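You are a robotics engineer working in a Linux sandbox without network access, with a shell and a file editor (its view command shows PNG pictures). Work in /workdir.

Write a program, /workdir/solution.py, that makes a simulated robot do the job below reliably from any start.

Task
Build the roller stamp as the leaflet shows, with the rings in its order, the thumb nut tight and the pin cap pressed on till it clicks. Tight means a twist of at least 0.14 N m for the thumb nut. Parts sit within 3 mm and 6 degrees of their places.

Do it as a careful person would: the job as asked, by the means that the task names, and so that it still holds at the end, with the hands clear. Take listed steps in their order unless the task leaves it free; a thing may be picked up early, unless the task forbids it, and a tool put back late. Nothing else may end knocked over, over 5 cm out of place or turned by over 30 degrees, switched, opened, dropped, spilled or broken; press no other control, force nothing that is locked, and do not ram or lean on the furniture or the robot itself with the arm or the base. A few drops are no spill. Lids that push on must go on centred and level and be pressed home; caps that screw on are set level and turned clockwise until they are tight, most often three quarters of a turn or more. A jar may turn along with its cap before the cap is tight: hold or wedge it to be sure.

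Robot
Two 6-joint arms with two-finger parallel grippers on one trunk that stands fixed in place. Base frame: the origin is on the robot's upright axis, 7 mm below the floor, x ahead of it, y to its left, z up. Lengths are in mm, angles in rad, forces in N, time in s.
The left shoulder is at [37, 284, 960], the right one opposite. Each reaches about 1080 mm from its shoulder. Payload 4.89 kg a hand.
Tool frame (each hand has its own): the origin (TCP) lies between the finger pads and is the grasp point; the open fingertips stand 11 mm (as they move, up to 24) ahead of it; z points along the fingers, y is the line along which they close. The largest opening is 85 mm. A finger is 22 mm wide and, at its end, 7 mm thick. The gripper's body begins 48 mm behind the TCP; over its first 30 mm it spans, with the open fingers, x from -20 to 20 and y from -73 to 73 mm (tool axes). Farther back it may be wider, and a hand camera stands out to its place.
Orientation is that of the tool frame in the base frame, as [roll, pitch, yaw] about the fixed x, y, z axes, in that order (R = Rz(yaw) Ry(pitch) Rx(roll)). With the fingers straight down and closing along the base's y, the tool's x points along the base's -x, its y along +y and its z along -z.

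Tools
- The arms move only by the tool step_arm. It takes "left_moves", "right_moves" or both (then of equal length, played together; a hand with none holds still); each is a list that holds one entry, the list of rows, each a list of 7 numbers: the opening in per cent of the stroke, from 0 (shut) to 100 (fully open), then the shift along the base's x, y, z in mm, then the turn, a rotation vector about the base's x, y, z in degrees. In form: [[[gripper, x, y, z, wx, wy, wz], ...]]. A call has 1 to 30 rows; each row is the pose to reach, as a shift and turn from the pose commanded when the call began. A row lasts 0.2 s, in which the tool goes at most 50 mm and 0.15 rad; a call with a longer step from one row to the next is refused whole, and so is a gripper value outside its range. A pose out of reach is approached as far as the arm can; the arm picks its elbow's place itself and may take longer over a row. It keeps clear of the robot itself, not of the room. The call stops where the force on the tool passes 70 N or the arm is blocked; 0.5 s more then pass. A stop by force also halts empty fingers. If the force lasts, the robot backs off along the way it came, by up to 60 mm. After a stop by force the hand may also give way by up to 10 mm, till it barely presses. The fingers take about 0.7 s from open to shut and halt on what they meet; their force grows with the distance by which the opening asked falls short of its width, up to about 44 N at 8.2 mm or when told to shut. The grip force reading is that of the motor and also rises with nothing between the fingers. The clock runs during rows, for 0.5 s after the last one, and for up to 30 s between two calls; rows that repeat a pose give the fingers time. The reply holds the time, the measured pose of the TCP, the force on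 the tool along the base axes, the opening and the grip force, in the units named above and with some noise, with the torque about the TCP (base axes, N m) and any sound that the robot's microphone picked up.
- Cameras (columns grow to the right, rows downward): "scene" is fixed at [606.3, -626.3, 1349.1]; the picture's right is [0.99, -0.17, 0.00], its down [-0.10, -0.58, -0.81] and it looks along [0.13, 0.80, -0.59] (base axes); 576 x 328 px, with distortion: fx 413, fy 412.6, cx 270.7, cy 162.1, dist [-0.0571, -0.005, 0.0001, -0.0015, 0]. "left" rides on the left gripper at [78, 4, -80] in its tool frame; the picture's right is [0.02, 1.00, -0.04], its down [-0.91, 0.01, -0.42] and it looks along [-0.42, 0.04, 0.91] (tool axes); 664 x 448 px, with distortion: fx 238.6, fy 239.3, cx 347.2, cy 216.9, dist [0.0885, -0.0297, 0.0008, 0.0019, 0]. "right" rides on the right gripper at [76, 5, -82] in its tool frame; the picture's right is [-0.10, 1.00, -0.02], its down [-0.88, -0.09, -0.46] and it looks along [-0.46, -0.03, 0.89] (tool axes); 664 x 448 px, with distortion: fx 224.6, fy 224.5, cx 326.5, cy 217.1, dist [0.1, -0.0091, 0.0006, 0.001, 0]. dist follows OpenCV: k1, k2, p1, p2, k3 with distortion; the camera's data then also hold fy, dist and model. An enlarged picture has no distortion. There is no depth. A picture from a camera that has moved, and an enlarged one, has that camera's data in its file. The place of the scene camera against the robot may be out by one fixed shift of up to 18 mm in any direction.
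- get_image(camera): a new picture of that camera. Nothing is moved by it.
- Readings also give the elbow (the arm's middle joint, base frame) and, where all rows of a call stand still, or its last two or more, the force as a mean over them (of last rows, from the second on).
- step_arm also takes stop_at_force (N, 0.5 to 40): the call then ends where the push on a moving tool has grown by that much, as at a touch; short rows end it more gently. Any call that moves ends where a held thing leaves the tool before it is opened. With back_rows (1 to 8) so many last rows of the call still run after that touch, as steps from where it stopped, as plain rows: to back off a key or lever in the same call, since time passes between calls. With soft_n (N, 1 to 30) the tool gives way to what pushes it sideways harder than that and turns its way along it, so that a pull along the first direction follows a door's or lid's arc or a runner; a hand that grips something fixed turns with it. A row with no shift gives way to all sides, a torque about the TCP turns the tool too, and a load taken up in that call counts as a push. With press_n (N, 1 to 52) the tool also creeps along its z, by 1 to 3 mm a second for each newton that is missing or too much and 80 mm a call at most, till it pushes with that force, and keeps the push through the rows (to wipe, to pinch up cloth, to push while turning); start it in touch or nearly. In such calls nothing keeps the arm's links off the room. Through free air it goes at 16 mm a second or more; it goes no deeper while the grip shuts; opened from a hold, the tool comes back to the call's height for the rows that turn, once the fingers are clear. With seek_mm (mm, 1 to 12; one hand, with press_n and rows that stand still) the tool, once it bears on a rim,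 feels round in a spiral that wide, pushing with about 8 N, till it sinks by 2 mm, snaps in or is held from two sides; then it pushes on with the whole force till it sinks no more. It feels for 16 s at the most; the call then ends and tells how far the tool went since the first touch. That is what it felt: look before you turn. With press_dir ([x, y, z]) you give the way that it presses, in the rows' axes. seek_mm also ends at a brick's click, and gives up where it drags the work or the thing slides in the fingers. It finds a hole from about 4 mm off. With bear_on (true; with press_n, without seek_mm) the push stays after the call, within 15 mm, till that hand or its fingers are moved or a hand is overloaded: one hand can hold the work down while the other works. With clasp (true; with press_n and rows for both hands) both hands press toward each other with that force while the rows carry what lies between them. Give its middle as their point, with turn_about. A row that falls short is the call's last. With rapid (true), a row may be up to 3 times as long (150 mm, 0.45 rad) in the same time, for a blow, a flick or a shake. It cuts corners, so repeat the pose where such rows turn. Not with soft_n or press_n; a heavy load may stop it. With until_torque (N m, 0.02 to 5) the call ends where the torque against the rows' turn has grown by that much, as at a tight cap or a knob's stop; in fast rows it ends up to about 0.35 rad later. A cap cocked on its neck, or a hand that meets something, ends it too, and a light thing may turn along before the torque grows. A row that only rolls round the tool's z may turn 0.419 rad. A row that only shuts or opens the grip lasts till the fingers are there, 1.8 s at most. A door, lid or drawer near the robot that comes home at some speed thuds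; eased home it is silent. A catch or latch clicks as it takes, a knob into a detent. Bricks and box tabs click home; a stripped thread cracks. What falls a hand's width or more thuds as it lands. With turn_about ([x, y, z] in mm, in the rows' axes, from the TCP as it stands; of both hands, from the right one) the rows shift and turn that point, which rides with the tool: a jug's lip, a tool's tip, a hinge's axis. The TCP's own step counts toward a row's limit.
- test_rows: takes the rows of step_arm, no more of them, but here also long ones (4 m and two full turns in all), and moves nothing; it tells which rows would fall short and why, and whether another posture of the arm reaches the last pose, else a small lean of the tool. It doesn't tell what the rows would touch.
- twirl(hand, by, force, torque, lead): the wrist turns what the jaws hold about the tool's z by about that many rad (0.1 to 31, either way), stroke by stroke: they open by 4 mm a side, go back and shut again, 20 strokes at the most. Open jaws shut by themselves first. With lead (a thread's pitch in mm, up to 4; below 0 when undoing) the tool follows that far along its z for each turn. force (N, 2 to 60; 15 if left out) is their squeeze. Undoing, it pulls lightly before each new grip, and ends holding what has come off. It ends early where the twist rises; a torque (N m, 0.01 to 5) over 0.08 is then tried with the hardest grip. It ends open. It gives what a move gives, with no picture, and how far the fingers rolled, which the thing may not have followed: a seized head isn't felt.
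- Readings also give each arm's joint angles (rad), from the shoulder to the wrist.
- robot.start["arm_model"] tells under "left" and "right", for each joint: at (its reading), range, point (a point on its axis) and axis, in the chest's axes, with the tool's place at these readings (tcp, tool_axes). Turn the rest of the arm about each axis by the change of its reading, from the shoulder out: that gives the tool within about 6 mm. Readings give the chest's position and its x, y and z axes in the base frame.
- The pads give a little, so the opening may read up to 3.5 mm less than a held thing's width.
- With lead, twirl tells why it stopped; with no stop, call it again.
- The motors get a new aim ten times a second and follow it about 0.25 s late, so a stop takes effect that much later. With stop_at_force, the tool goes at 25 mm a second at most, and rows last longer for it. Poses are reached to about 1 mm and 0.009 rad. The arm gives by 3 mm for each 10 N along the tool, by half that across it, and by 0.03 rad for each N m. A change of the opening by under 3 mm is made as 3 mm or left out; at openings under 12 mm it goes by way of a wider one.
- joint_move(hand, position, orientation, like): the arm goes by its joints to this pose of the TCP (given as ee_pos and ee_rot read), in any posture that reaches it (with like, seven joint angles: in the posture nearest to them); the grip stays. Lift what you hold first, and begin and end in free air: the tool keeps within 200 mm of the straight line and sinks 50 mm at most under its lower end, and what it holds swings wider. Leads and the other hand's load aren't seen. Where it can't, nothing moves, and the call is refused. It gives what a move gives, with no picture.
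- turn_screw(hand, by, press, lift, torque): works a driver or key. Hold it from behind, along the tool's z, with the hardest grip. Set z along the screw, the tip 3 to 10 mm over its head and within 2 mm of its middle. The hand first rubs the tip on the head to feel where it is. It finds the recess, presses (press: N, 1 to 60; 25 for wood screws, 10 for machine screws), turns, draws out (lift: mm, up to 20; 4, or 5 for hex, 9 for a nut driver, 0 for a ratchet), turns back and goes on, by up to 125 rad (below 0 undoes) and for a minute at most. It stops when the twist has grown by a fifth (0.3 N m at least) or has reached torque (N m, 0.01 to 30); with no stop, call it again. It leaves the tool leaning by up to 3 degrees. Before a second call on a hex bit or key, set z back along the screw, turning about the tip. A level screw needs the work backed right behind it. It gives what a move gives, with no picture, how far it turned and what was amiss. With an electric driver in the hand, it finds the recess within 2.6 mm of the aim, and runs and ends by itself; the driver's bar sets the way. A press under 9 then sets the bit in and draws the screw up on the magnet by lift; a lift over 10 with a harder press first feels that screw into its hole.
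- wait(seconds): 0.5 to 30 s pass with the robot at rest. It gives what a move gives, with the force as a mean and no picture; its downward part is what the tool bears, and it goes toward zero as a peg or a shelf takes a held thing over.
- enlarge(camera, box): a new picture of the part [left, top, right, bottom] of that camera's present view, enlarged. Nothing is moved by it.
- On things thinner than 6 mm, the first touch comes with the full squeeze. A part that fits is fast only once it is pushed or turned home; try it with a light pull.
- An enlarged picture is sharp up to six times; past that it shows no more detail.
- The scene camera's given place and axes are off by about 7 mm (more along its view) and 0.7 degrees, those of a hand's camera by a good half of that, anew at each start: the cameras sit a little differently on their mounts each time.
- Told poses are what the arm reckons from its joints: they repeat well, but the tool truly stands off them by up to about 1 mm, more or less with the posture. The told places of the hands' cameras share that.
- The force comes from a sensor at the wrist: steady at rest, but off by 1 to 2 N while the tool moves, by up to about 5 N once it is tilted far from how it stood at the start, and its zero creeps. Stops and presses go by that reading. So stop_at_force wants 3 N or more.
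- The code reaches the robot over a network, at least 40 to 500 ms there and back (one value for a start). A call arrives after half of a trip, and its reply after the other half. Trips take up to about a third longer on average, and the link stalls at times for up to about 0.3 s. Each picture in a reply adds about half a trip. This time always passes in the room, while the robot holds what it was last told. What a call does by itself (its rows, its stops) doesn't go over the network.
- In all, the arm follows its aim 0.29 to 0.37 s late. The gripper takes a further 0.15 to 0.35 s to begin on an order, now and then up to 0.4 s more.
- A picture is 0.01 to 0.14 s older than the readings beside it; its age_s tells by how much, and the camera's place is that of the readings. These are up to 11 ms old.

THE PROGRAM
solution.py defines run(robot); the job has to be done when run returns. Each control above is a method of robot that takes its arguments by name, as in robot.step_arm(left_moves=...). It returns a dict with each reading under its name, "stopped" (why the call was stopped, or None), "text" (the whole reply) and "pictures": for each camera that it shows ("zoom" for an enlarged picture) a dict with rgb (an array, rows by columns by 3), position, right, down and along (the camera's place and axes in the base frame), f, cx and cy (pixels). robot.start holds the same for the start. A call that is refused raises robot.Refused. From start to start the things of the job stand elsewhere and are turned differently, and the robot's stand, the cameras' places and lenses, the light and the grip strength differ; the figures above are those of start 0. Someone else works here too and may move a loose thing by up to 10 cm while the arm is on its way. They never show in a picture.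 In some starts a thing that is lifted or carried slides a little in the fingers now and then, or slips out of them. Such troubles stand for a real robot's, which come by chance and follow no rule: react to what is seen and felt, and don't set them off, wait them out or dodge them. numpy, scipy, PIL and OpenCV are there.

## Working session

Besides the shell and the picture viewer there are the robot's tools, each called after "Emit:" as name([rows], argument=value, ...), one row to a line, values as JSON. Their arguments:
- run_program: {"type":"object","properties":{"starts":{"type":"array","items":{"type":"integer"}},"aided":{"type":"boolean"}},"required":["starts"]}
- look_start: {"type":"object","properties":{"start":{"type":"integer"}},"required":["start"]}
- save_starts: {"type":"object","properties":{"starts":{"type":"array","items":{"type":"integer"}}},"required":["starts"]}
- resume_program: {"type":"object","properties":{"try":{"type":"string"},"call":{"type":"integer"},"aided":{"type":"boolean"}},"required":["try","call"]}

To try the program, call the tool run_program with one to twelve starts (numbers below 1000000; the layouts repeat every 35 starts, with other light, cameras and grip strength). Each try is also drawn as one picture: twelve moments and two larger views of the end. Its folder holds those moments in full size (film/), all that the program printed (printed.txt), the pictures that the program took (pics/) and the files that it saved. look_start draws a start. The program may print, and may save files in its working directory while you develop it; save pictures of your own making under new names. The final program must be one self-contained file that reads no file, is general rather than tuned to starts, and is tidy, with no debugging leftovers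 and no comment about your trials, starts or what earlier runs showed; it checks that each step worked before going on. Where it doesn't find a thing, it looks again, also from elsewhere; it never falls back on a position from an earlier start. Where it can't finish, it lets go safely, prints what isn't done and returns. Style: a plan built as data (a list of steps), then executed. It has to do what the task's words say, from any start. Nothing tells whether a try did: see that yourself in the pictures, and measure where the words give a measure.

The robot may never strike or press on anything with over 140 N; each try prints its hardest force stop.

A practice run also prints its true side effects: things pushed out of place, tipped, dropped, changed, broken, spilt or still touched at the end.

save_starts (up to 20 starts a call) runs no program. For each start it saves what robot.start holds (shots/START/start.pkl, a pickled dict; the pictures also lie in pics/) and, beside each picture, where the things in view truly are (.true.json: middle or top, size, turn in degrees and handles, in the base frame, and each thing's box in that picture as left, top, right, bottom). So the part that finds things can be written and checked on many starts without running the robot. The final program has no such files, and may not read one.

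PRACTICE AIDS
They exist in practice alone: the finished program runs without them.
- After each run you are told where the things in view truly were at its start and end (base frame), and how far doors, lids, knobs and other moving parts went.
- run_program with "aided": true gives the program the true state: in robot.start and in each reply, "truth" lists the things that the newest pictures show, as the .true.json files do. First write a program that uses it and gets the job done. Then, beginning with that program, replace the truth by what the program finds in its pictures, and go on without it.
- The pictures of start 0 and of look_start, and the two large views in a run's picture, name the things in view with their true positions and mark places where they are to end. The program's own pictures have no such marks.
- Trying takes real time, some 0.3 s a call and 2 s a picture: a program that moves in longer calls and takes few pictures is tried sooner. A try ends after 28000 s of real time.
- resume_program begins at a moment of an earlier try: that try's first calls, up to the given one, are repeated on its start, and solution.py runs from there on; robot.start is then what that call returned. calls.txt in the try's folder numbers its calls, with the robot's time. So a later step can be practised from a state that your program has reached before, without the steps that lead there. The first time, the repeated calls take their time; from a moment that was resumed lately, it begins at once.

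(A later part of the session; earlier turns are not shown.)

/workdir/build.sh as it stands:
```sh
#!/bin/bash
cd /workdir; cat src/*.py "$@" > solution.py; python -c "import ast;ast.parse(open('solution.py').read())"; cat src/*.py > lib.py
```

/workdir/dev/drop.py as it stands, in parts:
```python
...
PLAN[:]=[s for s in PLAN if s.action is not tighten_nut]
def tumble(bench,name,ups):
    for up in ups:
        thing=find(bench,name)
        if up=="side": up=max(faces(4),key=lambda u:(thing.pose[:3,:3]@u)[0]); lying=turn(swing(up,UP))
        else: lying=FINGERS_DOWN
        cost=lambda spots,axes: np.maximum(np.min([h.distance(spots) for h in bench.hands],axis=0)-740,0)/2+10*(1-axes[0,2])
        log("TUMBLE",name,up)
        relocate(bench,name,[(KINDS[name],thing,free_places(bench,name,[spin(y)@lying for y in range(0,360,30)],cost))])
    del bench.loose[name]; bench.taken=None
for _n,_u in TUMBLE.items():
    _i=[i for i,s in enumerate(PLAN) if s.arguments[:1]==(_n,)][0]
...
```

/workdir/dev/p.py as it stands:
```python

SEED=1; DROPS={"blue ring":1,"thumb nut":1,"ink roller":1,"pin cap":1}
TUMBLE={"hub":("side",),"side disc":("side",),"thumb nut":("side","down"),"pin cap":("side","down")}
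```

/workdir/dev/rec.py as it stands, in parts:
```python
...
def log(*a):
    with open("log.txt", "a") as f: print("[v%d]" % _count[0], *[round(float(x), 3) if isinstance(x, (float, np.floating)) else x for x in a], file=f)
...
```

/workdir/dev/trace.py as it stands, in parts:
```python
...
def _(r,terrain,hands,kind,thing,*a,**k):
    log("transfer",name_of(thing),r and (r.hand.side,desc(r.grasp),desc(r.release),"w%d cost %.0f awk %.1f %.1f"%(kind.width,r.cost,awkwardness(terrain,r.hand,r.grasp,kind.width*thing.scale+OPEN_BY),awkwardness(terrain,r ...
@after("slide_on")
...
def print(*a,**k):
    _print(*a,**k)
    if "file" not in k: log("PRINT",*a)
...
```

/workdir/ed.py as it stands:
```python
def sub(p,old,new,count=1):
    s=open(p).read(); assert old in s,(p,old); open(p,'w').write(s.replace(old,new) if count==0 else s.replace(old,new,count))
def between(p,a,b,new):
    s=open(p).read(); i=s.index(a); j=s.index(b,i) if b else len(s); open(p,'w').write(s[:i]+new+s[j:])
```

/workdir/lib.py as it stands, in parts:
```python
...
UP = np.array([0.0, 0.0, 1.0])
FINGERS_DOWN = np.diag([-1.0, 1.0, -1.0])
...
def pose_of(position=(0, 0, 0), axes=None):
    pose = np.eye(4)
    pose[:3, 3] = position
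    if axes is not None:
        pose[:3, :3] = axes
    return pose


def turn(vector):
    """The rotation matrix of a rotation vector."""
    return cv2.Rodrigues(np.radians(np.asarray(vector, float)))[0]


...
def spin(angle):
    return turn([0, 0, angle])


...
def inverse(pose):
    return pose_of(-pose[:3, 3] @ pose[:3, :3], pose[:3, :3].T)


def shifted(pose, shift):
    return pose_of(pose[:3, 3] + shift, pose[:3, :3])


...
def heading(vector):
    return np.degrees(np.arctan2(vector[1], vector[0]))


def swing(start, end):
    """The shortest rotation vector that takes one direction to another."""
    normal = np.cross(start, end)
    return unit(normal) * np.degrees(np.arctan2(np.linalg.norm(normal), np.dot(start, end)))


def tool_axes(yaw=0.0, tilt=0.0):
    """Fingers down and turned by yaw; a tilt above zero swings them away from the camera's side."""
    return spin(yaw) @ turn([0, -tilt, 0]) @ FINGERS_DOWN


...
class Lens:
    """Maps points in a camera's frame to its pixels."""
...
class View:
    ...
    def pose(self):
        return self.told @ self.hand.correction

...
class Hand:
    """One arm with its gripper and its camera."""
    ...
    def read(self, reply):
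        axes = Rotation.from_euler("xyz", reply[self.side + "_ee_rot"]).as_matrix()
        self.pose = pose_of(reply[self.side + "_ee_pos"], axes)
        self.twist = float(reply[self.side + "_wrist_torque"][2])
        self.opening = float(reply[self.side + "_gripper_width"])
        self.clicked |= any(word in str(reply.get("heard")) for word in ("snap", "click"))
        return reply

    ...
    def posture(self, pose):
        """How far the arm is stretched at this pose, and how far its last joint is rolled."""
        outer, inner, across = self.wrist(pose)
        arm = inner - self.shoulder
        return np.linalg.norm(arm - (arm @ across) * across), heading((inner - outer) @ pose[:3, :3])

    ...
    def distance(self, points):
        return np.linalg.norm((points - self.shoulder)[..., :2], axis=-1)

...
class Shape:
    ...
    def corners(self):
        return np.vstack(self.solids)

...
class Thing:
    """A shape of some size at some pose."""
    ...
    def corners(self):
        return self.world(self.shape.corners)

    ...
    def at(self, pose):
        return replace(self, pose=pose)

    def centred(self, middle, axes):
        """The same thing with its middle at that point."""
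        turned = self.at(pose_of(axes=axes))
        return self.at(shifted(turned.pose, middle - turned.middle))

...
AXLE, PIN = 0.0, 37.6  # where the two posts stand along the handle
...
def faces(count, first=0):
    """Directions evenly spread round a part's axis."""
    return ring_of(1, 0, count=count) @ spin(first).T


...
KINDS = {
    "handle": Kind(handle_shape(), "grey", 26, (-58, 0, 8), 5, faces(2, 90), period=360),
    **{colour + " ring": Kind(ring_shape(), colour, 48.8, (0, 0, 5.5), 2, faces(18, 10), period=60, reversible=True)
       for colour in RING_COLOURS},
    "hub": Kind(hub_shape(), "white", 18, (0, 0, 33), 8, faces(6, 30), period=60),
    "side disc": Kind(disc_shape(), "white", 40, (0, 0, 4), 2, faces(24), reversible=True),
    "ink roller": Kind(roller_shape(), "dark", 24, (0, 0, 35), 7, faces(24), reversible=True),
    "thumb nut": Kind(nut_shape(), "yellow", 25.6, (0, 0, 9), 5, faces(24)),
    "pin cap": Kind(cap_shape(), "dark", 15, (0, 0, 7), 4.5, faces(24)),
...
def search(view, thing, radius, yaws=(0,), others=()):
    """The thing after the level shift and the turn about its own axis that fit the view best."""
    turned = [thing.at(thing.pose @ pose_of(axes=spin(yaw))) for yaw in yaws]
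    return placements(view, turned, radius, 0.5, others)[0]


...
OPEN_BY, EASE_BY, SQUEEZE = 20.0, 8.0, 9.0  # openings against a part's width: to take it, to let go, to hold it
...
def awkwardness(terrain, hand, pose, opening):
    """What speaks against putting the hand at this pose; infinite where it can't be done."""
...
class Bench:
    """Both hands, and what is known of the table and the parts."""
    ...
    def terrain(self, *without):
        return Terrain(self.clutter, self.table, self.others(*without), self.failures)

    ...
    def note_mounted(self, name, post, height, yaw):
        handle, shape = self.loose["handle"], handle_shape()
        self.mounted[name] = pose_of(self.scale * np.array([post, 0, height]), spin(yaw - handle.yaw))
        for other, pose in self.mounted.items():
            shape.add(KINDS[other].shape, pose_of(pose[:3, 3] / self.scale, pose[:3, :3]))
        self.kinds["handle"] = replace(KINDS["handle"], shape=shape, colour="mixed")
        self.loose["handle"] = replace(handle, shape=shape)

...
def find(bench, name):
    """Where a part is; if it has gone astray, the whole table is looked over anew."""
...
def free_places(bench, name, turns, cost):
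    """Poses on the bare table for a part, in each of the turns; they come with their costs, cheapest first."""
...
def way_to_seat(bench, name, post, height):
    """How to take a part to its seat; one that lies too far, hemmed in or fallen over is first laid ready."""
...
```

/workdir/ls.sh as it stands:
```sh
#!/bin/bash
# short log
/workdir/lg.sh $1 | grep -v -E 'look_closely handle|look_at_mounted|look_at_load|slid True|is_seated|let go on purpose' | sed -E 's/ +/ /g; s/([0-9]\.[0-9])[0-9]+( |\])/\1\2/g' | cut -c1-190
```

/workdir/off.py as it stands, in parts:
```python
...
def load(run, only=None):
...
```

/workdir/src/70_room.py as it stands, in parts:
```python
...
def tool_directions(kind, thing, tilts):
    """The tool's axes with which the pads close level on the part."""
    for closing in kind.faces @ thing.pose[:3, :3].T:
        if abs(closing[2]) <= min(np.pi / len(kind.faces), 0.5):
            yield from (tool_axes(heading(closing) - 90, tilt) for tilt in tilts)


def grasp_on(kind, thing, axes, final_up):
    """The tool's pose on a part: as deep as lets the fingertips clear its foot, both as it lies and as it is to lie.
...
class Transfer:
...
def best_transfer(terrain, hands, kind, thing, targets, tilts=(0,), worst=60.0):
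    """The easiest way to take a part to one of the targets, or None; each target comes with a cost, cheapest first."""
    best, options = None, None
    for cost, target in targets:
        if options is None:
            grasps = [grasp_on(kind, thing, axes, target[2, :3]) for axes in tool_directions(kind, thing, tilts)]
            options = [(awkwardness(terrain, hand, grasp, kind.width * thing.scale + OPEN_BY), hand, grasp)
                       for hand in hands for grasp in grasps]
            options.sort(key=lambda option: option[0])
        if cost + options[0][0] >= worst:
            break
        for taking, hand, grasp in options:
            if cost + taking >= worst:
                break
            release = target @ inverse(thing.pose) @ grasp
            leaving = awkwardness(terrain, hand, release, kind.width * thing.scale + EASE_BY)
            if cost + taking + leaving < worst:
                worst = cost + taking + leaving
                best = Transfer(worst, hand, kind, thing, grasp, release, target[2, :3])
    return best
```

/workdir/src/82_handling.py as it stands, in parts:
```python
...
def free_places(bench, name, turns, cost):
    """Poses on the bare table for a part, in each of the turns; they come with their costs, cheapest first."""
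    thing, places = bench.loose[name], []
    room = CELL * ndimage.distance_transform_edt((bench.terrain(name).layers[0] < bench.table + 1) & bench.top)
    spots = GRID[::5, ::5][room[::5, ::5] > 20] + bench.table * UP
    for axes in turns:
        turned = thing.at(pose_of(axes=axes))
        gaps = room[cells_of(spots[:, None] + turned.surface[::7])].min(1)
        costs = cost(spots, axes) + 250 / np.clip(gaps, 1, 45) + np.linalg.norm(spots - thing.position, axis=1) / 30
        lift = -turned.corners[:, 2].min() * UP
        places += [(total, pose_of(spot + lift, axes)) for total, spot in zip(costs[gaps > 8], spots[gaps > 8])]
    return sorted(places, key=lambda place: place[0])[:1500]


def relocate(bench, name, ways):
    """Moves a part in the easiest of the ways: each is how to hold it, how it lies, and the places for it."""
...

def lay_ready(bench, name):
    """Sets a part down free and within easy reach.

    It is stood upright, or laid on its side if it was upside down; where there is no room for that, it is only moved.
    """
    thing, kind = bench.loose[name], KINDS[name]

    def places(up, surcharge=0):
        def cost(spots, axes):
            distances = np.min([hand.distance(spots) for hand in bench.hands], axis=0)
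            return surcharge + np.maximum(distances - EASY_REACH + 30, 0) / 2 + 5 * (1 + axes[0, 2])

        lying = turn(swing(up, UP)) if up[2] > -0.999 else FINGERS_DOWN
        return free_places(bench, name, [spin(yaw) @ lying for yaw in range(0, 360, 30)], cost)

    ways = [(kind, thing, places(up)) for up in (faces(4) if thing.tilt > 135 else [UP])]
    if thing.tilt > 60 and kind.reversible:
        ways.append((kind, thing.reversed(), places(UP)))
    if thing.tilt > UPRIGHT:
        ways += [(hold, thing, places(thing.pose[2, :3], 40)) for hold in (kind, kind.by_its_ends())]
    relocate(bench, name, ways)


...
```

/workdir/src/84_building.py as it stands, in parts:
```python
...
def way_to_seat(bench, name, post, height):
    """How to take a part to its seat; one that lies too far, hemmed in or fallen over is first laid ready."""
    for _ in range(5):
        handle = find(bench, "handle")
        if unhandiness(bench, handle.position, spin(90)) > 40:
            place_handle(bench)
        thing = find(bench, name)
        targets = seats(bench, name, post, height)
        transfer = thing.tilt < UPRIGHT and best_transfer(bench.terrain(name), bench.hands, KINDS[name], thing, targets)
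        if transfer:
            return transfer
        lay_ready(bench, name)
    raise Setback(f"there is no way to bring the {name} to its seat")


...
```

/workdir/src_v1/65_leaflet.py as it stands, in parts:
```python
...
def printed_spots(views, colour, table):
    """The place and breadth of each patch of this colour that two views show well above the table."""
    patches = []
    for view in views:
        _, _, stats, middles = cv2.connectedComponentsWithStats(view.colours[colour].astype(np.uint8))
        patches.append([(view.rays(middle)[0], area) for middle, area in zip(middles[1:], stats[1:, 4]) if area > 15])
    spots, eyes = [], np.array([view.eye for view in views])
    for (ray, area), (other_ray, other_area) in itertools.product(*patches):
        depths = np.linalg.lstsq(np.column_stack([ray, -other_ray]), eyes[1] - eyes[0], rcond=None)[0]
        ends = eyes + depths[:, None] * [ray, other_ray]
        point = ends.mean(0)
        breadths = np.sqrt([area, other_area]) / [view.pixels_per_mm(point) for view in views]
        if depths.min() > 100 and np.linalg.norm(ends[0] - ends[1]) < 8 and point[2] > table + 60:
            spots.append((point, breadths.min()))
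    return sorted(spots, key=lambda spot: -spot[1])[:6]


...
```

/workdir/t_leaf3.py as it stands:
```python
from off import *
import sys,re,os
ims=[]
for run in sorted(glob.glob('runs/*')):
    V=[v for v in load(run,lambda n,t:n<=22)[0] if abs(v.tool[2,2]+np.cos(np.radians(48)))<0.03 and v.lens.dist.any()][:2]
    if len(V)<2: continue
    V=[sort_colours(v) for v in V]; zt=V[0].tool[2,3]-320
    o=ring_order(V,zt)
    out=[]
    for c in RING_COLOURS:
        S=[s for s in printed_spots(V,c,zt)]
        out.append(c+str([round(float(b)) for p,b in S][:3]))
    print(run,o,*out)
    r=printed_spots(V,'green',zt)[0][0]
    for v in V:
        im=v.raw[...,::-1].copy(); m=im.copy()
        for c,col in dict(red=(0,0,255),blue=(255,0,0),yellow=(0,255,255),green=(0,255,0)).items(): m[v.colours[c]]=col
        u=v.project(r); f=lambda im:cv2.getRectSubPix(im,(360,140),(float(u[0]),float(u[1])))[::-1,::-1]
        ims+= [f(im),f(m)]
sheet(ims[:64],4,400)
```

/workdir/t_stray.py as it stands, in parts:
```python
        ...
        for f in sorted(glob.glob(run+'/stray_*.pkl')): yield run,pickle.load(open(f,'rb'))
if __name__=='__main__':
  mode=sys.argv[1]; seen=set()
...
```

View /workdir/m2.png

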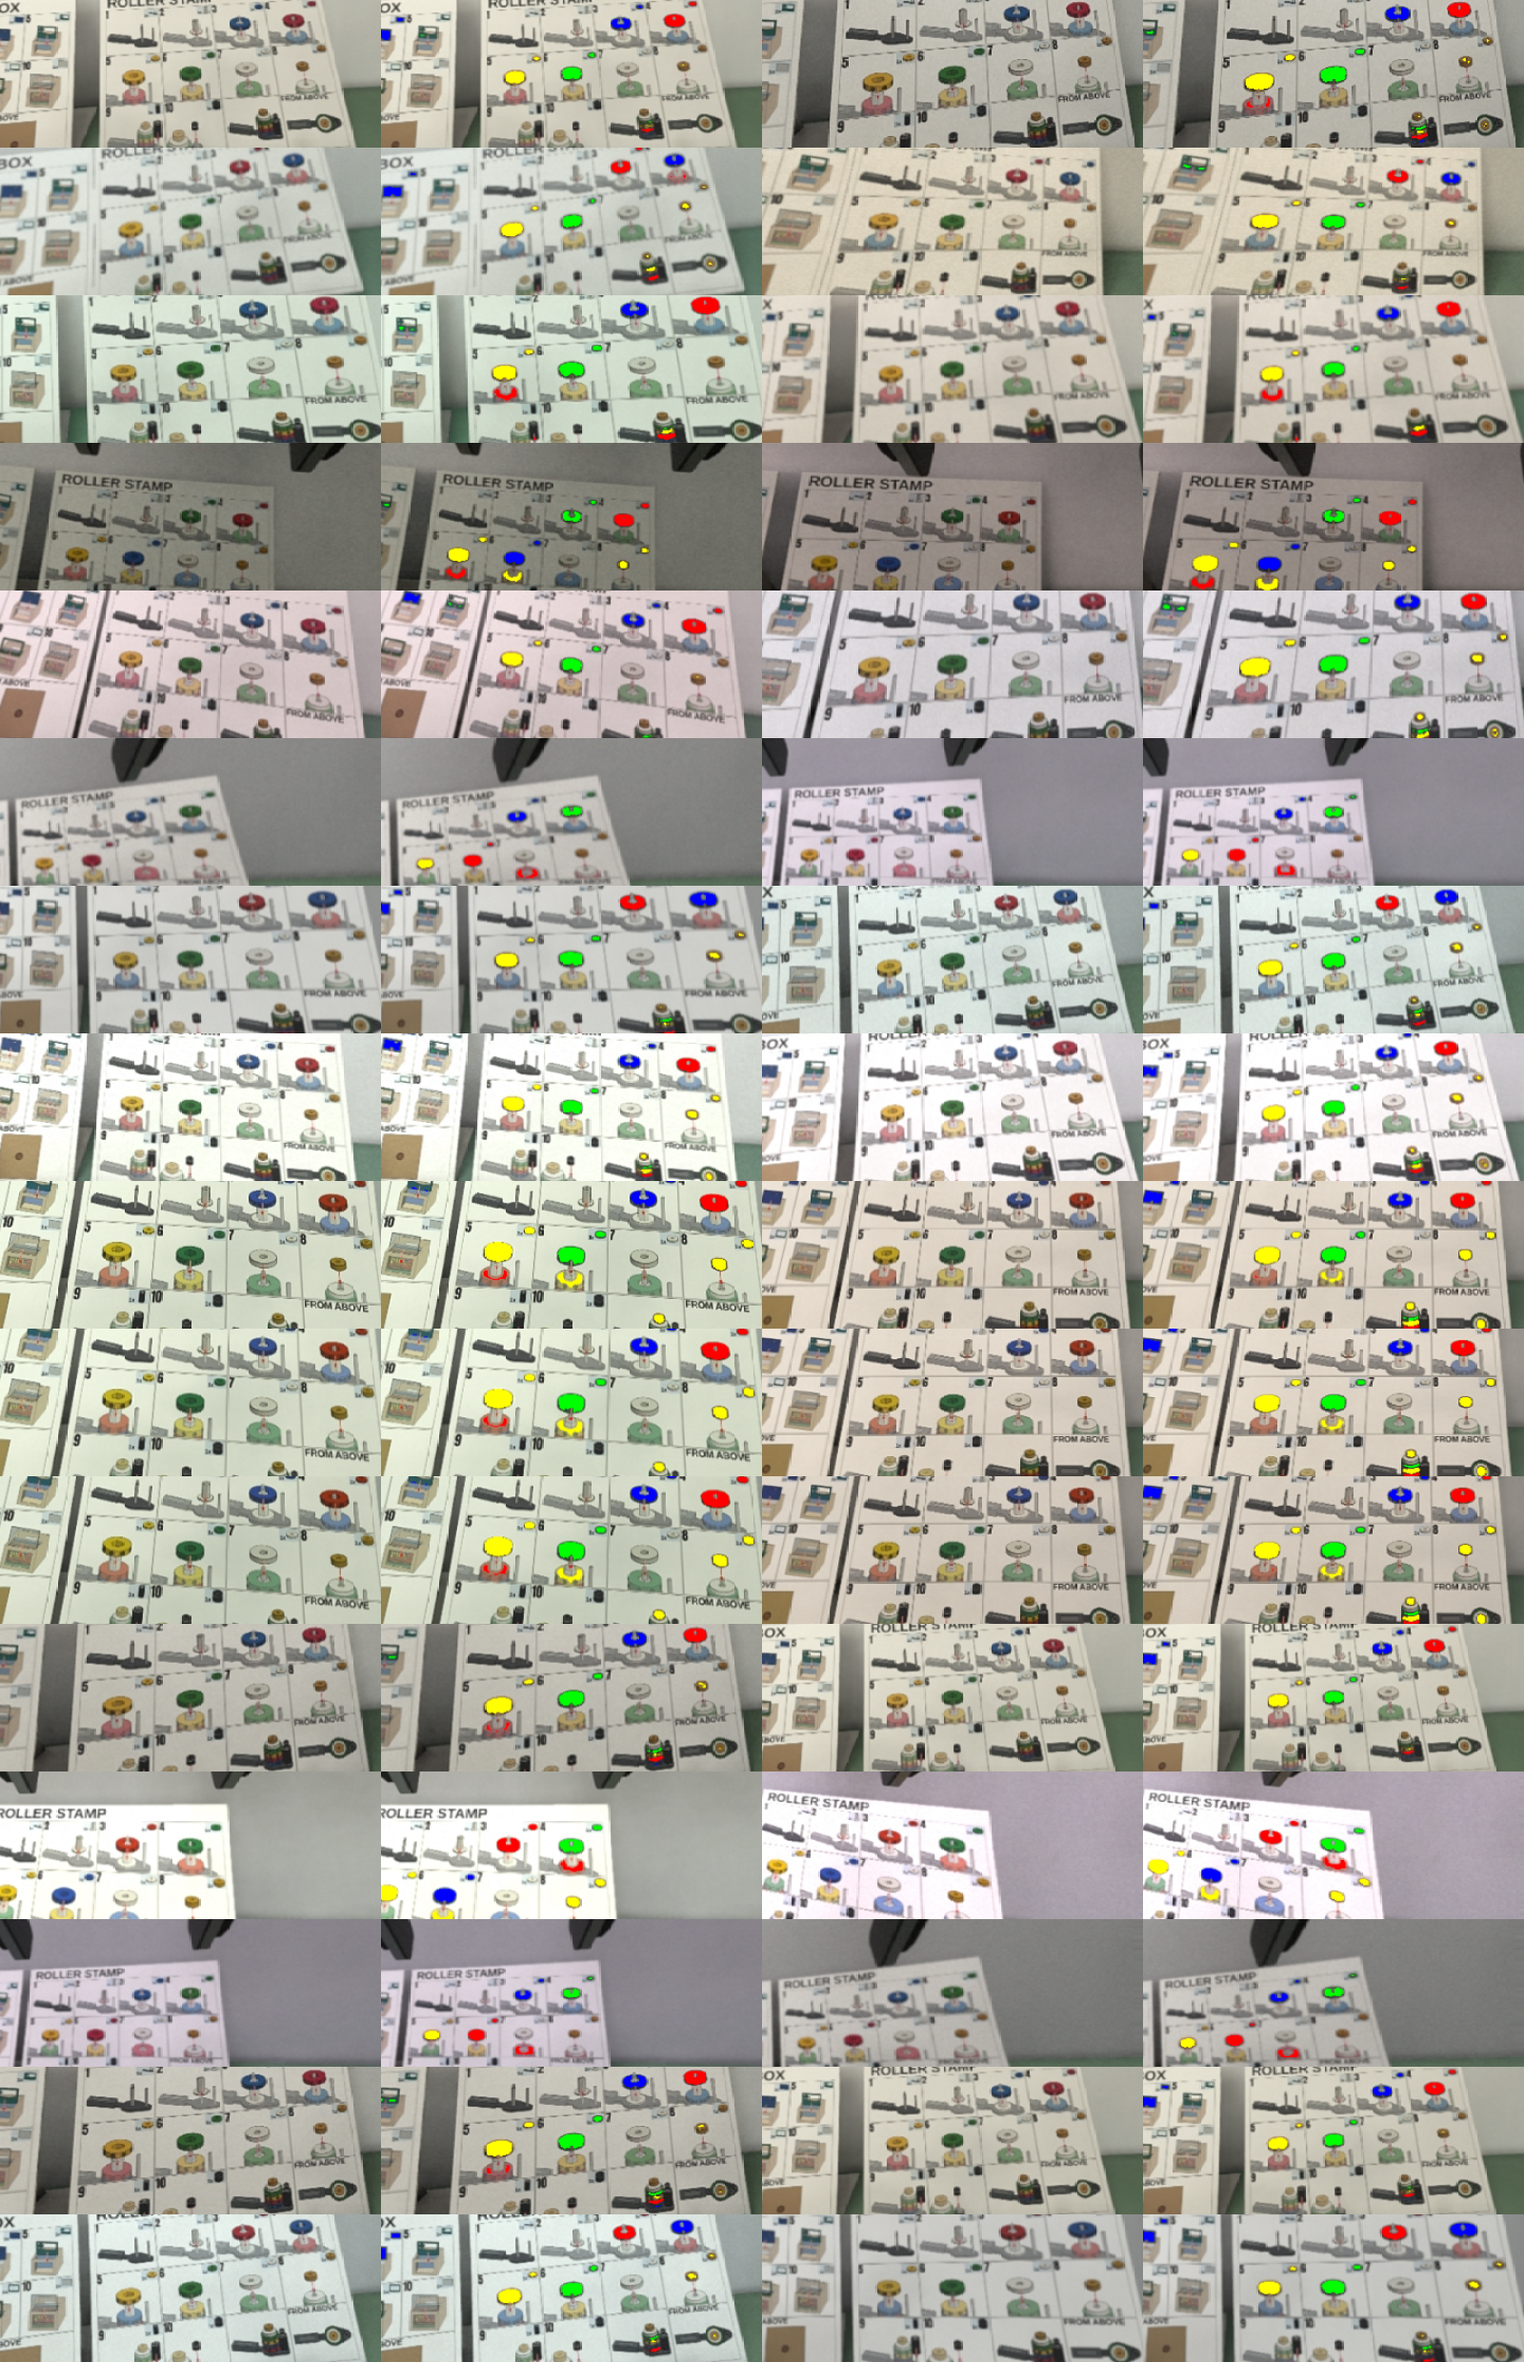

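```bash
cd /workdir && python - <<'E'
from ed import *
sub('src/65_leaflet.py','''        _, _, stats, middles = cv2.connectedComponentsWithStats(view.colours[colour].astype(np.uint8))
''','''        mask = ndimage.binary_closing(view.colours[colour], np.ones((5, 5)))
        _, _, stats, middles = cv2.connectedComponentsWithStats(mask.astype(np.uint8))
''')
E
./build.sh; python t_leaf3.py | cut -c1-150
cat > t_plan.py <<'E'
from off import *
import sys,time
def bench_of(path):
    d=pickle.load(open(path,'rb'))
    def fake(h,robot,side):
        h.__dict__.update([x for x in d["hands"] if x["side"]==side][0]); l=Lens.__new__(Lens); l.__dict__.update(h.lens); h.lens=l; h.load=None; h.pose=pose_of(h.shoulder+(480,0,70),tool_axes())
    Hand.__init__=fake; b=Bench(None)
    b.table,b.scale,b.clutter,b.top=d["table"],d["scale"],d["clutter"],d["top"]
    b.loose={n:Thing(KINDS[n].shape,p,b.scale) for n,p in d["loose"].items()}
    for n,p in d["mounted"].items(): b.note_mounted(n,p[0,3]/b.scale,p[2,3]/b.scale,heading(p[:3,0])+b.loose["handle"].yaw)
    b.order=d['extra']
    return b
def desc(p): return f"{p[:3,3].round()} yaw {heading(p[:3,0]):.0f} z {p[:3,2].round(2)}"
def pick(b,name,t):
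    b.t=t; terrain=b.terrain(name)
    print('    ',t.hand.side,'w',t.kind.width,'cost %.0f'%t.cost,'awk %.0f %.0f'%(awkwardness(terrain,t.hand,t.grasp,t.kind.width*b.scale+OPEN_BY),awkwardness(terrain,t.hand,t.release,t.kind.width*b.scale+EASE_BY)),desc(t.grasp),'->',desc(t.release))
def put(b,hand,name,release):
    t=b.t; b.loose[name]=t.thing.at(release@inverse(t.grasp)@t.thing.pose)
lib.pick_up=pick; lib.put_down=put
if __name__=='__main__':
    b=bench_of(sys.argv[1]); rng=np.random.default_rng(0)
    for name in sys.argv[2:]:
      first=b.loose[name]
      for k in range(8):
        tilt=[90,90,103,180][k%4]
        axes=spin(rng.uniform(0,360))@turn([tilt,0,0])@spin(rng.uniform(0,360))
        t=first.centred(first.middle,axes); b.loose[name]=t=t.at(shifted(t.pose,(b.table-t.corners[:,2].min())*UP))
        print(name,desc(t.pose)); t0=time.time()
        try: way_to_seat(b,name,AXLE,8); print('    ok %.1fs'%(time.time()-t0))
        except Setback as e: print('    FAIL',e)
      b.loose[name]=first
E
python t_plan.py runs/024_start8/state_3.pkl hub
```

```text
runs/011_start1 ('blue', 'red', 'yellow', 'green') red[26] blue[22, 22, 8] yellow[24] green[25, 8]
runs/011_start13 ('red', 'blue', 'yellow', 'green') red[25] blue[22, 22] yellow[27, 3] green[25]
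runs/011_start17 ('blue', 'red', 'yellow', 'green') red[27, 18, 16] blue[21, 19, 5] yellow[25] green[23]
runs/011_start21 ('green', 'red', 'yellow', 'blue') red[26, 18, 9] blue[24, 22, 8] yellow[26, 17, 13] green[21]
runs/011_start29 ('blue', 'red', 'yellow', 'green') red[26, 7] blue[20, 20, 5] yellow[25] green[25, 8]
runs/011_start33 ('blue', 'green', 'yellow', 'red') red[26, 19, 3] blue[22, 18, 5] yellow[22] green[24]
runs/011_start5 ('red', 'blue', 'yellow', 'green') red[25, 10, 9] blue[26, 21, 8] yellow[26, 10, 3] green[26, 8]
runs/011_start8 ('blue', 'red', 'yellow', 'green') red[28, 13, 9] blue[21, 20, 5] yellow[27, 10, 5] green[26, 8]
runs/012_start2 ('blue', 'red', 'yellow', 'green') red[28, 10] blue[23, 23, 9] yellow[30, 15, 14] green[27, 9]
runs/014_start2 ('blue', 'red', 'yellow', 'green') red[28, 10] blue[23, 22, 9] yellow[30, 16, 14] green[27, 9]
runs/018_start2 ('blue', 'red', 'yellow', 'green') red[28, 9] blue[23, 22, 9] yellow[29, 15, 15] green[27, 8]
runs/022_start1 ('blue', 'red', 'yellow', 'green') red[25] blue[22, 21, 6] yellow[24] green[24]
runs/022_start24 ('red', 'green', 'yellow', 'blue') red[26, 18, 15] blue[24, 19, 8] yellow[27, 19, 15] green[25, 8]
runs/022_start33 ('blue', 'green', 'yellow', 'red') red[26, 18, 3] blue[21, 18, 17] yellow[23] green[23]
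runs/023_start1 ('blue', 'red', 'yellow', 'green') red[26] blue[22, 21, 6] yellow[24] green[24]
runs/023_start5 ('red', 'blue', 'yellow', 'green') red[25, 11] blue[26, 22, 9] yellow[26, 9, 4] green[26, 8]
runs/024_start13 ('red', 'blue', 'yellow', 'green') red[24] blue[22, 22, 5] yellow[27, 3] green[24]
runs/024_start8 ('blue', 'red', 'yellow', 'green') red[28, 13, 9] blue[21, 21, 6] yellow[27, 10, 5] green[27, 8]
hub [786. -62. 760.] yaw 49 z [-0.76  0.65  0.  ]
     left w 18 cost 26 awk 4 9 [755. -36. 774.] yaw 139 z [ 0.38 -0.33 -0.87] -> [767. -16. 781.] yaw -97 z [-0.11 -0.86 -0.5 ]
    ok 5.2s
hub [762. -24. 760.] yaw 15 z [ 0.25 -0.97  0.  ]
     right w 18 cost 25 awk 8 6 [773. -68. 771.] yaw 105 z [-0.2   0.74 -0.64] -> [755. -29. 785.] yaw 174 z [ 0.64 -0.07 -0.77]
    ok 3.2s
hub [789. -38. 761.] yaw -59 z [-0.9  -0.38 -0.22]
     right w 18 cost 51 awk 0 1 [760. -50. 770.] yaw -157 z [ 0.  0. -1.] -> [748. -61. 770.] yaw -178 z [ 0. -0. -1.]
     right w 18 cost 40 awk 18 10 [741. -61. 769.] yaw -178 z [ 0.64  0.02 -0.77] -> [756. -31. 777.] yaw -58 z [ 0.46 -0.76 -0.45]
    ok 6.3s
hub [768. -47. 788.] yaw -44 z [-0.  0. -1.]Traceback (most recent call last):
  File "/workdir/t_plan.py", line 29, in <module>
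    try: way_to_seat(b,name,AXLE,8); print('    ok %.1fs'%(time.time()-t0))
         ~~~~~~~~~~~^^^^^^^^^^^^^^^
  File "/workdir/lib.py", line 1551, in way_to_seat
    lay_ready(bench, name)
    ~~~~~~~~~^^^^^^^^^^^^^
  File "/workdir/lib.py", line 1483, in lay_ready
    relocate(bench, name, ways)
    ~~~~~~~~^^^^^^^^^^^^^^^^^^^
  File "/workdir/lib.py", line 1455, in relocate
    transfer = best_transfer(terrain, bench.hands, kind, thing, places, TILTS, transfer.cost if transfer else 300) or transfer
               ~~~~~~~~~~~~~^^^^^^^^^^^^^^^^^^^^^^^^^^^^^^^^^^^^^^^^^^^^^^^^^^^^^^^^^^^^^^^^^^^^^^^^^^^^^^^^^^^^^^
  File "/workdir/lib.py", line 1134, in best_transfer
    if cost + options[0][0] >= worst:
              ~~~~~~~^^^
IndexError: list index out of range
```

```bash
cd /workdir && python - <<'E'
from ed import *
between('src/70_room.py','''    best, options = None, None''',None,'''    best, options = None, None
    for cost, target in itertools.takewhile(lambda entry: entry[0] < worst, targets):
        if options is None:
            grasps = [grasp_on(kind, thing, axes, target[2, :3]) for axes in tool_directions(kind, thing, tilts)]
            options = [(awkwardness(terrain, hand, grasp, kind.width * thing.scale + OPEN_BY), hand, grasp)
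                       for hand in hands for grasp in grasps]
        for taking, hand, grasp in options:
            if cost + taking < worst:
                release = target @ inverse(thing.pose) @ grasp
                total = cost + taking + awkwardness(terrain, hand, release, kind.width * thing.scale + EASE_BY)
                if total < worst:
                    worst, best = total, Transfer(total, hand, kind, thing, grasp, release, target[2, :3])
    return best
''')
sub('src/82_handling.py','''        places += [(total, pose_of(spot + lift, axes)) for total, spot in zip(costs[gaps > 8], spots[gaps > 8])]
    return sorted(places, key=lambda place: place[0])[:1500]''','''        places += [(costs[index], pose_of(spots[index] + lift, axes)) for index in np.argsort(costs)[:80] if gaps[index] > 8]
    return sorted(places, key=lambda place: place[0])''')
E
./build.sh; cat > t_tum.py <<'E'
from t_plan import *
b=bench_of(sys.argv[1])
src=open('dev/drop.py').read(); log=print
exec(src[src.index('def tumble'):src.index('for _n,_u')])
for n,u in {"hub":("side",),"side disc":("side",),"thumb nut":("side","down"),"pin cap":("side","down")}.items():
    try: tumble(b,n,u)
    except Setback as e: print(e)
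E
python t_tum.py runs/024_start8/state_3.pkl
```

```text
TUMBLE hub [1. 0. 0.]
there is no way to take the hub
TUMBLE side disc [1. 0. 0.]
there is no way to take the side disc
TUMBLE thumb nut [1. 0. 0.]
     right w 25.6 cost 125 awk 6 106 [ 753. -113.  768.] yaw 180 z [-0.5   0.   -0.87] -> [ 749. -143.  764.] yaw -60 z [-0.43  0.75 -0.5 ]
TUMBLE thumb nut down
     right w 25.6 cost 87 awk 61 9 [ 731. -113.  774.] yaw 120 z [ 0.25 -0.43 -0.87] -> [ 746. -138.  762.] yaw 120 z [-0.43  0.75 -0.5 ]
TUMBLE pin cap [1. 0. 0.]
there is no way to take the pin cap
```

```bash
cd /workdir && cat > t_x.py <<'E'
from t_plan import *
b=bench_of('runs/024_start8/state_3.pkl')
name='hub'; thing=b.loose[name]; kind=KINDS[name]; up=np.array([1.,0,0]); lying=turn(swing(up,UP))
cost=lambda spots,axes: np.maximum(np.min([h.distance(spots) for h in b.hands],axis=0)-740,0)/2+10*(1-axes[0,2])
P=free_places(b,name,[spin(y)@lying for y in range(0,360,30)],cost); print(len(P),P[0], desc(thing.pose))
T=b.terrain(name)
for axes in tool_directions(kind,thing,(-40,40)):
    g=grasp_on(kind,thing,axes,P[0][1][2,:3])
    for h in b.hands:
        R=[p@inverse(thing.pose)@g for c,p in P]
        print(h.side,desc(g),awkwardness(T,h,g,38),np.round(h.posture(g)),min(awkwardness(T,h,r,26) for r in R),R[0][2,:3])
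E
python t_x.py
```

```text
960 (np.float64(11.227457303425162), array([[ -0.  ,  -0.  ,   1.  , 735.  ],
       [  0.  ,  -1.  ,  -0.  , 120.  ],
       [  1.  ,   0.  ,   0.  , 760.26],
       [  0.  ,   0.  ,   0.  ,   1.  ]])) [768. -47. 741.] yaw 28 z [0. 0. 1.]
left [777. -53. 786.] yaw 148 z [-0.54  0.34 -0.77] inf [932.  -5.] inf [-0.38  0.87 -0.32]
right [777. -53. 786.] yaw 148 z [-0.54  0.34 -0.77] inf [802. -35.] inf [-0.38  0.87 -0.32]
left [759. -41. 786.] yaw 148 z [ 0.54 -0.34 -0.77] 5.154134396615632 [594.  -8.] inf [-0.38  0.87  0.32]
right [759. -41. 786.] yaw 148 z [ 0.54 -0.34 -0.77] 6.080747584416418 [627. -54.] inf [-0.38  0.87  0.32]
left [777. -42. 786.] yaw -152 z [-0.57 -0.3  -0.77] inf [847.  36.] 6.279658604842382 [-0.77 -0.   -0.64]
right [777. -42. 786.] yaw -152 z [-0.57 -0.3  -0.77] inf [883.   6.] 6.250066446108542 [-0.77 -0.   -0.64]
left [759. -52. 786.] yaw -152 z [ 0.57  0.3  -0.77] 103.40130268102801 [677.  55.] inf [-0.77 -0.    0.64]
right [759. -52. 786.] yaw -152 z [ 0.57  0.3  -0.77] 102.48430960224236 [545.   9.] inf [-0.77 -0.    0.64]
left [768. -36. 786.] yaw -92 z [-0.03 -0.64 -0.77] 7.072949290771974 [665. 104.] inf [-0.38 -0.87 -0.32]
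right [768. -36. 786.] yaw -92 z [-0.03 -0.64 -0.77] inf [795.  52.] inf [-0.38 -0.87 -0.32]
left [768. -57. 786.] yaw -92 z [ 0.03  0.64 -0.77] inf [845. 129.] inf [-0.38 -0.87  0.32]
right [768. -57. 786.] yaw -92 z [ 0.03  0.64 -0.77] 6.585888846974954 [619.  79.] inf [-0.38 -0.87  0.32]
left [759. -41. 786.] yaw -32 z [ 0.54 -0.34 -0.77] inf [594. 172.] inf [ 0.38 -0.87  0.32]
right [759. -41. 786.] yaw -32 z [ 0.54 -0.34 -0.77] 7.519252415583581 [627. 126.] inf [ 0.38 -0.87  0.32]
left [777. -53. 786.] yaw -32 z [-0.54  0.34 -0.77] inf [932. 175.] inf [ 0.38 -0.87 -0.32]
right [777. -53. 786.] yaw -32 z [-0.54  0.34 -0.77] inf [802. 145.] inf [ 0.38 -0.87 -0.32]
left [759. -52. 786.] yaw 28 z [ 0.57  0.3  -0.77] 7.497565550504991 [ 677. -125.] inf [ 0.77 -0.    0.64]
right [759. -52. 786.] yaw 28 z [ 0.57  0.3  -0.77] inf [ 545. -171.] inf [ 0.77 -0.    0.64]
left [777. -42. 786.] yaw 28 z [-0.57 -0.3  -0.77] inf [ 847. -144.] 7.190255122234553 [ 0.77 -0.   -0.64]
right [777. -42. 786.] yaw 28 z [-0.57 -0.3  -0.77] inf [ 883. -174.] 6.726947355162149 [ 0.77 -0.   -0.64]
left [768. -57. 786.] yaw 88 z [ 0.03  0.64 -0.77] inf [845. -51.] inf [0.38 0.87 0.32]
right [768. -57. 786.] yaw 88 z [ 0.03  0.64 -0.77] 7.014111153025045 [ 619. -101.] inf [0.38 0.87 0.32]
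left [768. -36. 786.] yaw 88 z [-0.03 -0.64 -0.77] 6.527050709228024 [665. -76.] inf [ 0.38  0.87 -0.32]
right [768. -36. 786.] yaw 88 z [-0.03 -0.64 -0.77] inf [ 795. -128.] inf [ 0.38  0.87 -0.32]
```

```bash
cd /workdir && python - <<'E'
from ed import *
sub('src/82_handling.py','(faces(4) if thing.tilt > 135','(faces(6) if thing.tilt > 135')
between('dev/drop.py','def tumble','    del bench.loose[name]; bench.taken','''def tumble(bench,name,ups):
    for up in ups:
        thing=find(bench,name)
        L=[turn(swing(u,UP)) for u in faces(6)] if up=="side" else [FINGERS_DOWN]
        cost=lambda spots,axes: np.maximum(np.min([h.distance(spots) for h in bench.hands],axis=0)-740,0)/2+10*(1-axes[0,2])
        log("TUMBLE",name,up)
        relocate(bench,name,[(KINDS[name],thing,free_places(bench,name,[spin(y)@lying for y in range(0,360,30)],cost)) for lying in L])
''')
E
./build.sh; python t_tum.py runs/024_start8/state_3.pkl; (python t_plan.py runs/024_start8/state_3.pkl hub "side disc" "red ring" > o1.txt 2>&1 & python t_plan.py runs/024_start8/state_3.pkl "thumb nut" "pin cap" "ink roller" > o2.txt 2>&1; wait); cat o1.txt o2.txt | cut -c1-50 | tr '\n' ' ' | sed -E 's/ +/ /g; s/ok [0-9.]+s|FAIL[^[]*/&\n/g; s/\[[^]]*\]//g; s/\[[-0-9. ]*//g; s/yaw [-0-9]+//g' 
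```

```text
TUMBLE hub side
     left w 18 cost 27 awk 5 8 [759. -41. 786.] yaw 148 z [ 0.54 -0.34 -0.77] -> [684.  83. 771.] yaw -150 z [-0.66 -0.38 -0.64]
TUMBLE side disc side
     right w 40 cost 25 awk 5 7 [ 840. -234.  766.] yaw 180 z [ 0.64 -0.   -0.77] -> [ 685. -300.  773.] yaw 180 z [-0.77  0.   -0.64]
TUMBLE thumb nut side
     right w 25.6 cost 26 awk 9 7 [ 750. -126.  762.] yaw 120 z [-0.43  0.75 -0.5 ] -> [ 739. -131.  768.] yaw -30 z [-0.43  0.25 -0.87]
TUMBLE thumb nut down
     left w 25.6 cost 102 awk 74 10 [ 713. -116.  774.] yaw 150 z [ 0.43 -0.25 -0.87] -> [735. -99. 762.] yaw -90 z [ 0.   -0.87 -0.5 ]
TUMBLE pin cap side
     left w 15 cost 23 awk 5 8 [729.  46. 768.] yaw -178 z [ 0.64  0.02 -0.77] -> [683.  74. 765.] yaw -150 z [-0.66 -0.38 -0.64]
TUMBLE pin cap down
     right w 15 cost 28 awk 4 9 [652.  55. 768.] yaw -150 z [ 0.43  0.25 -0.87] -> [670.  43. 764.] yaw 120 z [-0.43  0.75 -0.5 ]
hub   z  left w 18 cost 26 awk 4 9  ya ok 4.8s
 hub   z  right w 18 cost 25 awk 8 6  y ok 3.1s
 hub   z  right w 18 cost 51 awk 0 1  y right w 18 cost 40 awk 18 10  ok 5.0s
 hub   z  left w 18 cost 25 awk 5 8  ya right w 18 cost 24 awk 4 9  y ok 20.3s
 hub   z  ya ok 5.3s
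 hub   z  left w 18 cost 48 awk 30 7  y ok 1.9s
 hub   z  right w 18 cost 50 awk 0 0  y right w 18 cost 32 awk 11 9  ok 5.5s
 hub   z  left w 18 cost 25 awk 5 8  ya right w 18 cost 24 awk 4 9  y ok 18.2s
 side disc   z   z   z   z   z   z   z   z   z   z   z   z   z   z   z   z   z   z   z   z   z   z   z   z   z  ya ok 7.4s
 pin cap   z  ya left w 15 cost 24 awk 5 8  ya ok 9.3s
 pin cap   z  ok 3.3s
 pin cap   z  left w 15 cost 22 awk 6 7  ya right w 15 cost 23 awk 5 8  y ok 71.8s
 pin cap   z  y ok 8.2s
 pin cap   z  y ok 6.0s
 pin cap   z  ok 4.0s
 pin cap   z  left w 15 cost 22 awk 5 7  ya left w 15 cost 24 awk 8 5  ya ok 59.0s
 ink roller   z   z   z   z   z   z   z   z right w 24 cost 18 awk 2 0 ok 22.1s
 
```

```bash
cd /workdir && cat o1.txt o2.txt | python -c "
import sys,re
line=''
for l in sys.stdin:
    if not l.startswith(' '): line=l.split('[')[0]+' z'+l.split(' z ')[-1].strip()
    elif 'awk' in l: line+=' | '+re.search(r'w [0-9.]+ cost \d+ awk \d+ \d+',l).group(0)
    else: print(line,l.strip())
"
```

```text
hub  z[-0.76  0.65  0.  ] | w 18 cost 26 awk 4 9 ok 4.8s
hub  z[ 0.25 -0.97  0.  ] | w 18 cost 25 awk 8 6 ok 3.1s
hub  z[-0.9  -0.38 -0.22] | w 18 cost 51 awk 0 1 | w 18 cost 40 awk 18 10 ok 5.0s
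hub  z[-0.  0. -1.] | w 18 cost 25 awk 5 8 | w 18 cost 24 awk 4 9 ok 20.3s
hub  z[-0.27  0.96  0.  ] | w 18 cost 27 awk 8 7 ok 5.3s
hub  z[-0.92 -0.4   0.  ] | w 18 cost 48 awk 30 7 ok 1.9s
hub  z[-0.76 -0.61 -0.22] | w 18 cost 50 awk 0 0 | w 18 cost 32 awk 11 9 ok 5.5s
hub  z[-0.  0. -1.] | w 18 cost 25 awk 5 8 | w 18 cost 24 awk 4 9 ok 18.2s
side disc  z[-0.76 -0.65  0.  ] | w 40 cost 26 awk 6 8 ok 4.6s
side disc  z[0.95 0.31 0.  ] | w 40 cost 25 awk 5 9 ok 2.2s
side disc  z[ 0.17 -0.96 -0.22] | w 40 cost 24 awk 7 5 ok 6.9s
side disc  z[-0.  0. -1.] | w 40 cost 11 awk 0 0 ok 34.5s
side disc  z[-0.66  0.75  0.  ] | w 40 cost 26 awk 6 8 ok 4.7s
side disc  z[-0.02 -1.    0.  ] | w 40 cost 24 awk 8 5 ok 5.7s
side disc  z[-0.9   0.38 -0.22] | w 40 cost 29 awk 6 10 ok 3.9s
side disc  z[-0.  0. -1.] | w 40 cost 12 awk 0 0 ok 36.0s
red ring  z[ 0.75 -0.66  0.  ] | w 48.8 cost 29 awk 9 8 ok 5.4s
red ring  z[-0.16  0.99  0.  ] | w 48.8 cost 25 awk 8 5 ok 7.5s
red ring  z[ 0.09  0.97 -0.22] | w 48.8 cost 24 awk 8 4 ok 14.1s
red ring  z[-0. -0. -1.] | w 48.8 cost 12 awk 0 0 ok 20.5s
red ring  z[-0.43  0.9   0.  ] | w 48.8 cost 25 awk 7 5 ok 7.9s
red ring  z[-0.56  0.83  0.  ] | w 48.8 cost 25 awk 8 5 ok 8.2s
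red ring  z[ 0.61  0.76 -0.22] | w 48.8 cost 24 awk 5 7 ok 4.4s
red ring  z[ 0. -0. -1.] | w 48.8 cost 12 awk 0 0 ok 18.8s
thumb nut  z[-0.76  0.65  0.  ] | w 25.6 cost 49 awk 1 0 | w 25.6 cost 26 awk 5 8 ok 5.2s
thumb nut  z[ 0.25 -0.97  0.  ] | w 25.6 cost 27 awk 9 5 ok 6.2s
thumb nut  z[-0.9  -0.38 -0.22] | w 25.6 cost 49 awk 0 0 | w 25.6 cost 49 awk 0 0 | w 25.6 cost 49 awk 0 0 | w 25.6 cost 49 awk 0 0 | w 25.6 cost 49 awk 0 0 FAIL there is no way to bring the thumb nut to its seat
thumb nut  z[-0.  0. -1.] | w 25.6 cost 25 awk 6 9 | w 13.7 cost 49 awk 0 1 | w 25.6 cost 30 awk 9 9 ok 45.4s
thumb nut  z[-0.27  0.96  0.  ] | w 25.6 cost 47 awk 26 8 ok 2.8s
thumb nut  z[-0.92 -0.4   0.  ] | w 25.6 cost 27 awk 6 8 ok 3.0s
thumb nut  z[-0.76 -0.61 -0.22] | w 25.6 cost 49 awk 1 0 | w 25.6 cost 48 awk 0 0 | w 25.6 cost 48 awk 0 0 | w 25.6 cost 48 awk 0 0 | w 25.6 cost 48 awk 0 0 FAIL there is no way to bring the thumb nut to its seat
thumb nut  z[-0.  0. -1.] | w 25.6 cost 24 awk 7 7 | w 13.7 cost 49 awk 0 1 | w 25.6 cost 30 awk 9 9 ok 45.1s
pin cap  z[-0.76 -0.65  0.  ] | w 15 cost 24 awk 9 5 ok 7.4s
pin cap  z[0.95 0.31 0.  ] | w 15 cost 49 awk 3 0 | w 15 cost 24 awk 5 8 ok 9.3s
pin cap  z[ 0.17 -0.96 -0.22] | w 15 cost 29 awk 8 10 ok 3.3s
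pin cap  z[-0.  0. -1.] | w 15 cost 22 awk 6 7 | w 15 cost 23 awk 5 8 ok 71.8s
pin cap  z[-0.66  0.75  0.  ] | w 15 cost 25 awk 9 5 ok 8.2s
pin cap  z[-0.02 -1.    0.  ] | w 15 cost 26 awk 6 9 ok 6.0s
pin cap  z[-0.9   0.38 -0.22] | w 15 cost 27 awk 10 6 ok 4.0s
pin cap  z[-0.  0. -1.] | w 15 cost 22 awk 5 7 | w 15 cost 24 awk 8 5 ok 59.0s
ink roller  z[ 0.75 -0.66  0.  ] | w 24 cost 30 awk 7 7 ok 2.9s
ink roller  z[-0.16  0.99  0.  ] | w 24 cost 30 awk 9 5 ok 5.6s
ink roller  z[ 0.09  0.97 -0.22] | w 24 cost 28 awk 8 4 ok 6.0s
ink roller  z[-0. -0. -1.] | w 24 cost 18 awk 1 0 ok 20.8s
ink roller  z[-0.43  0.9   0.  ] | w 24 cost 31 awk 8 6 ok 6.4s
ink roller  z[-0.56  0.83  0.  ] | w 24 cost 30 awk 8 6 ok 4.2s
ink roller  z[ 0.61  0.76 -0.22] | w 24 cost 28 awk 6 6 ok 5.9s
ink roller  z[ 0. -0. -1.] | w 24 cost 18 awk 2 0 ok 22.1s
```

```bash
cd /workdir && python - <<'E'
from ed import *
sub('src/82_handling.py','''def lay_ready(bench, name):
    """Sets a part down free and within easy reach.

    It is stood upright, or laid on its side if it was upside down; where there is no room for that, it is only moved.
    """''','''def lay_ready(bench, name, reluctance):
    """Sets a part down free and within easy reach.

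    It is stood upright, or laid on its side if it was upside down.  Where that costs more than
    `reluctance` over just moving it, it is just moved.
    """''')
sub('src/82_handling.py','places(thing.pose[2, :3], 40))','places(thing.pose[2, :3], reluctance))')
sub('src/84_building.py','''    for _ in range(5):
        handle = find''','''    for reluctance in range(40, 160, 25):
        handle = find''')
sub('src/84_building.py','lay_ready(bench, name)','lay_ready(bench, name, reluctance)')
E
sed -i "s/look_closely handle|/look_closely handle|any_way_up|/" ls.sh
./build.sh dev/rec.py dev/trace.py dev/p.py dev/drop.py
```

```text
(no output)
```

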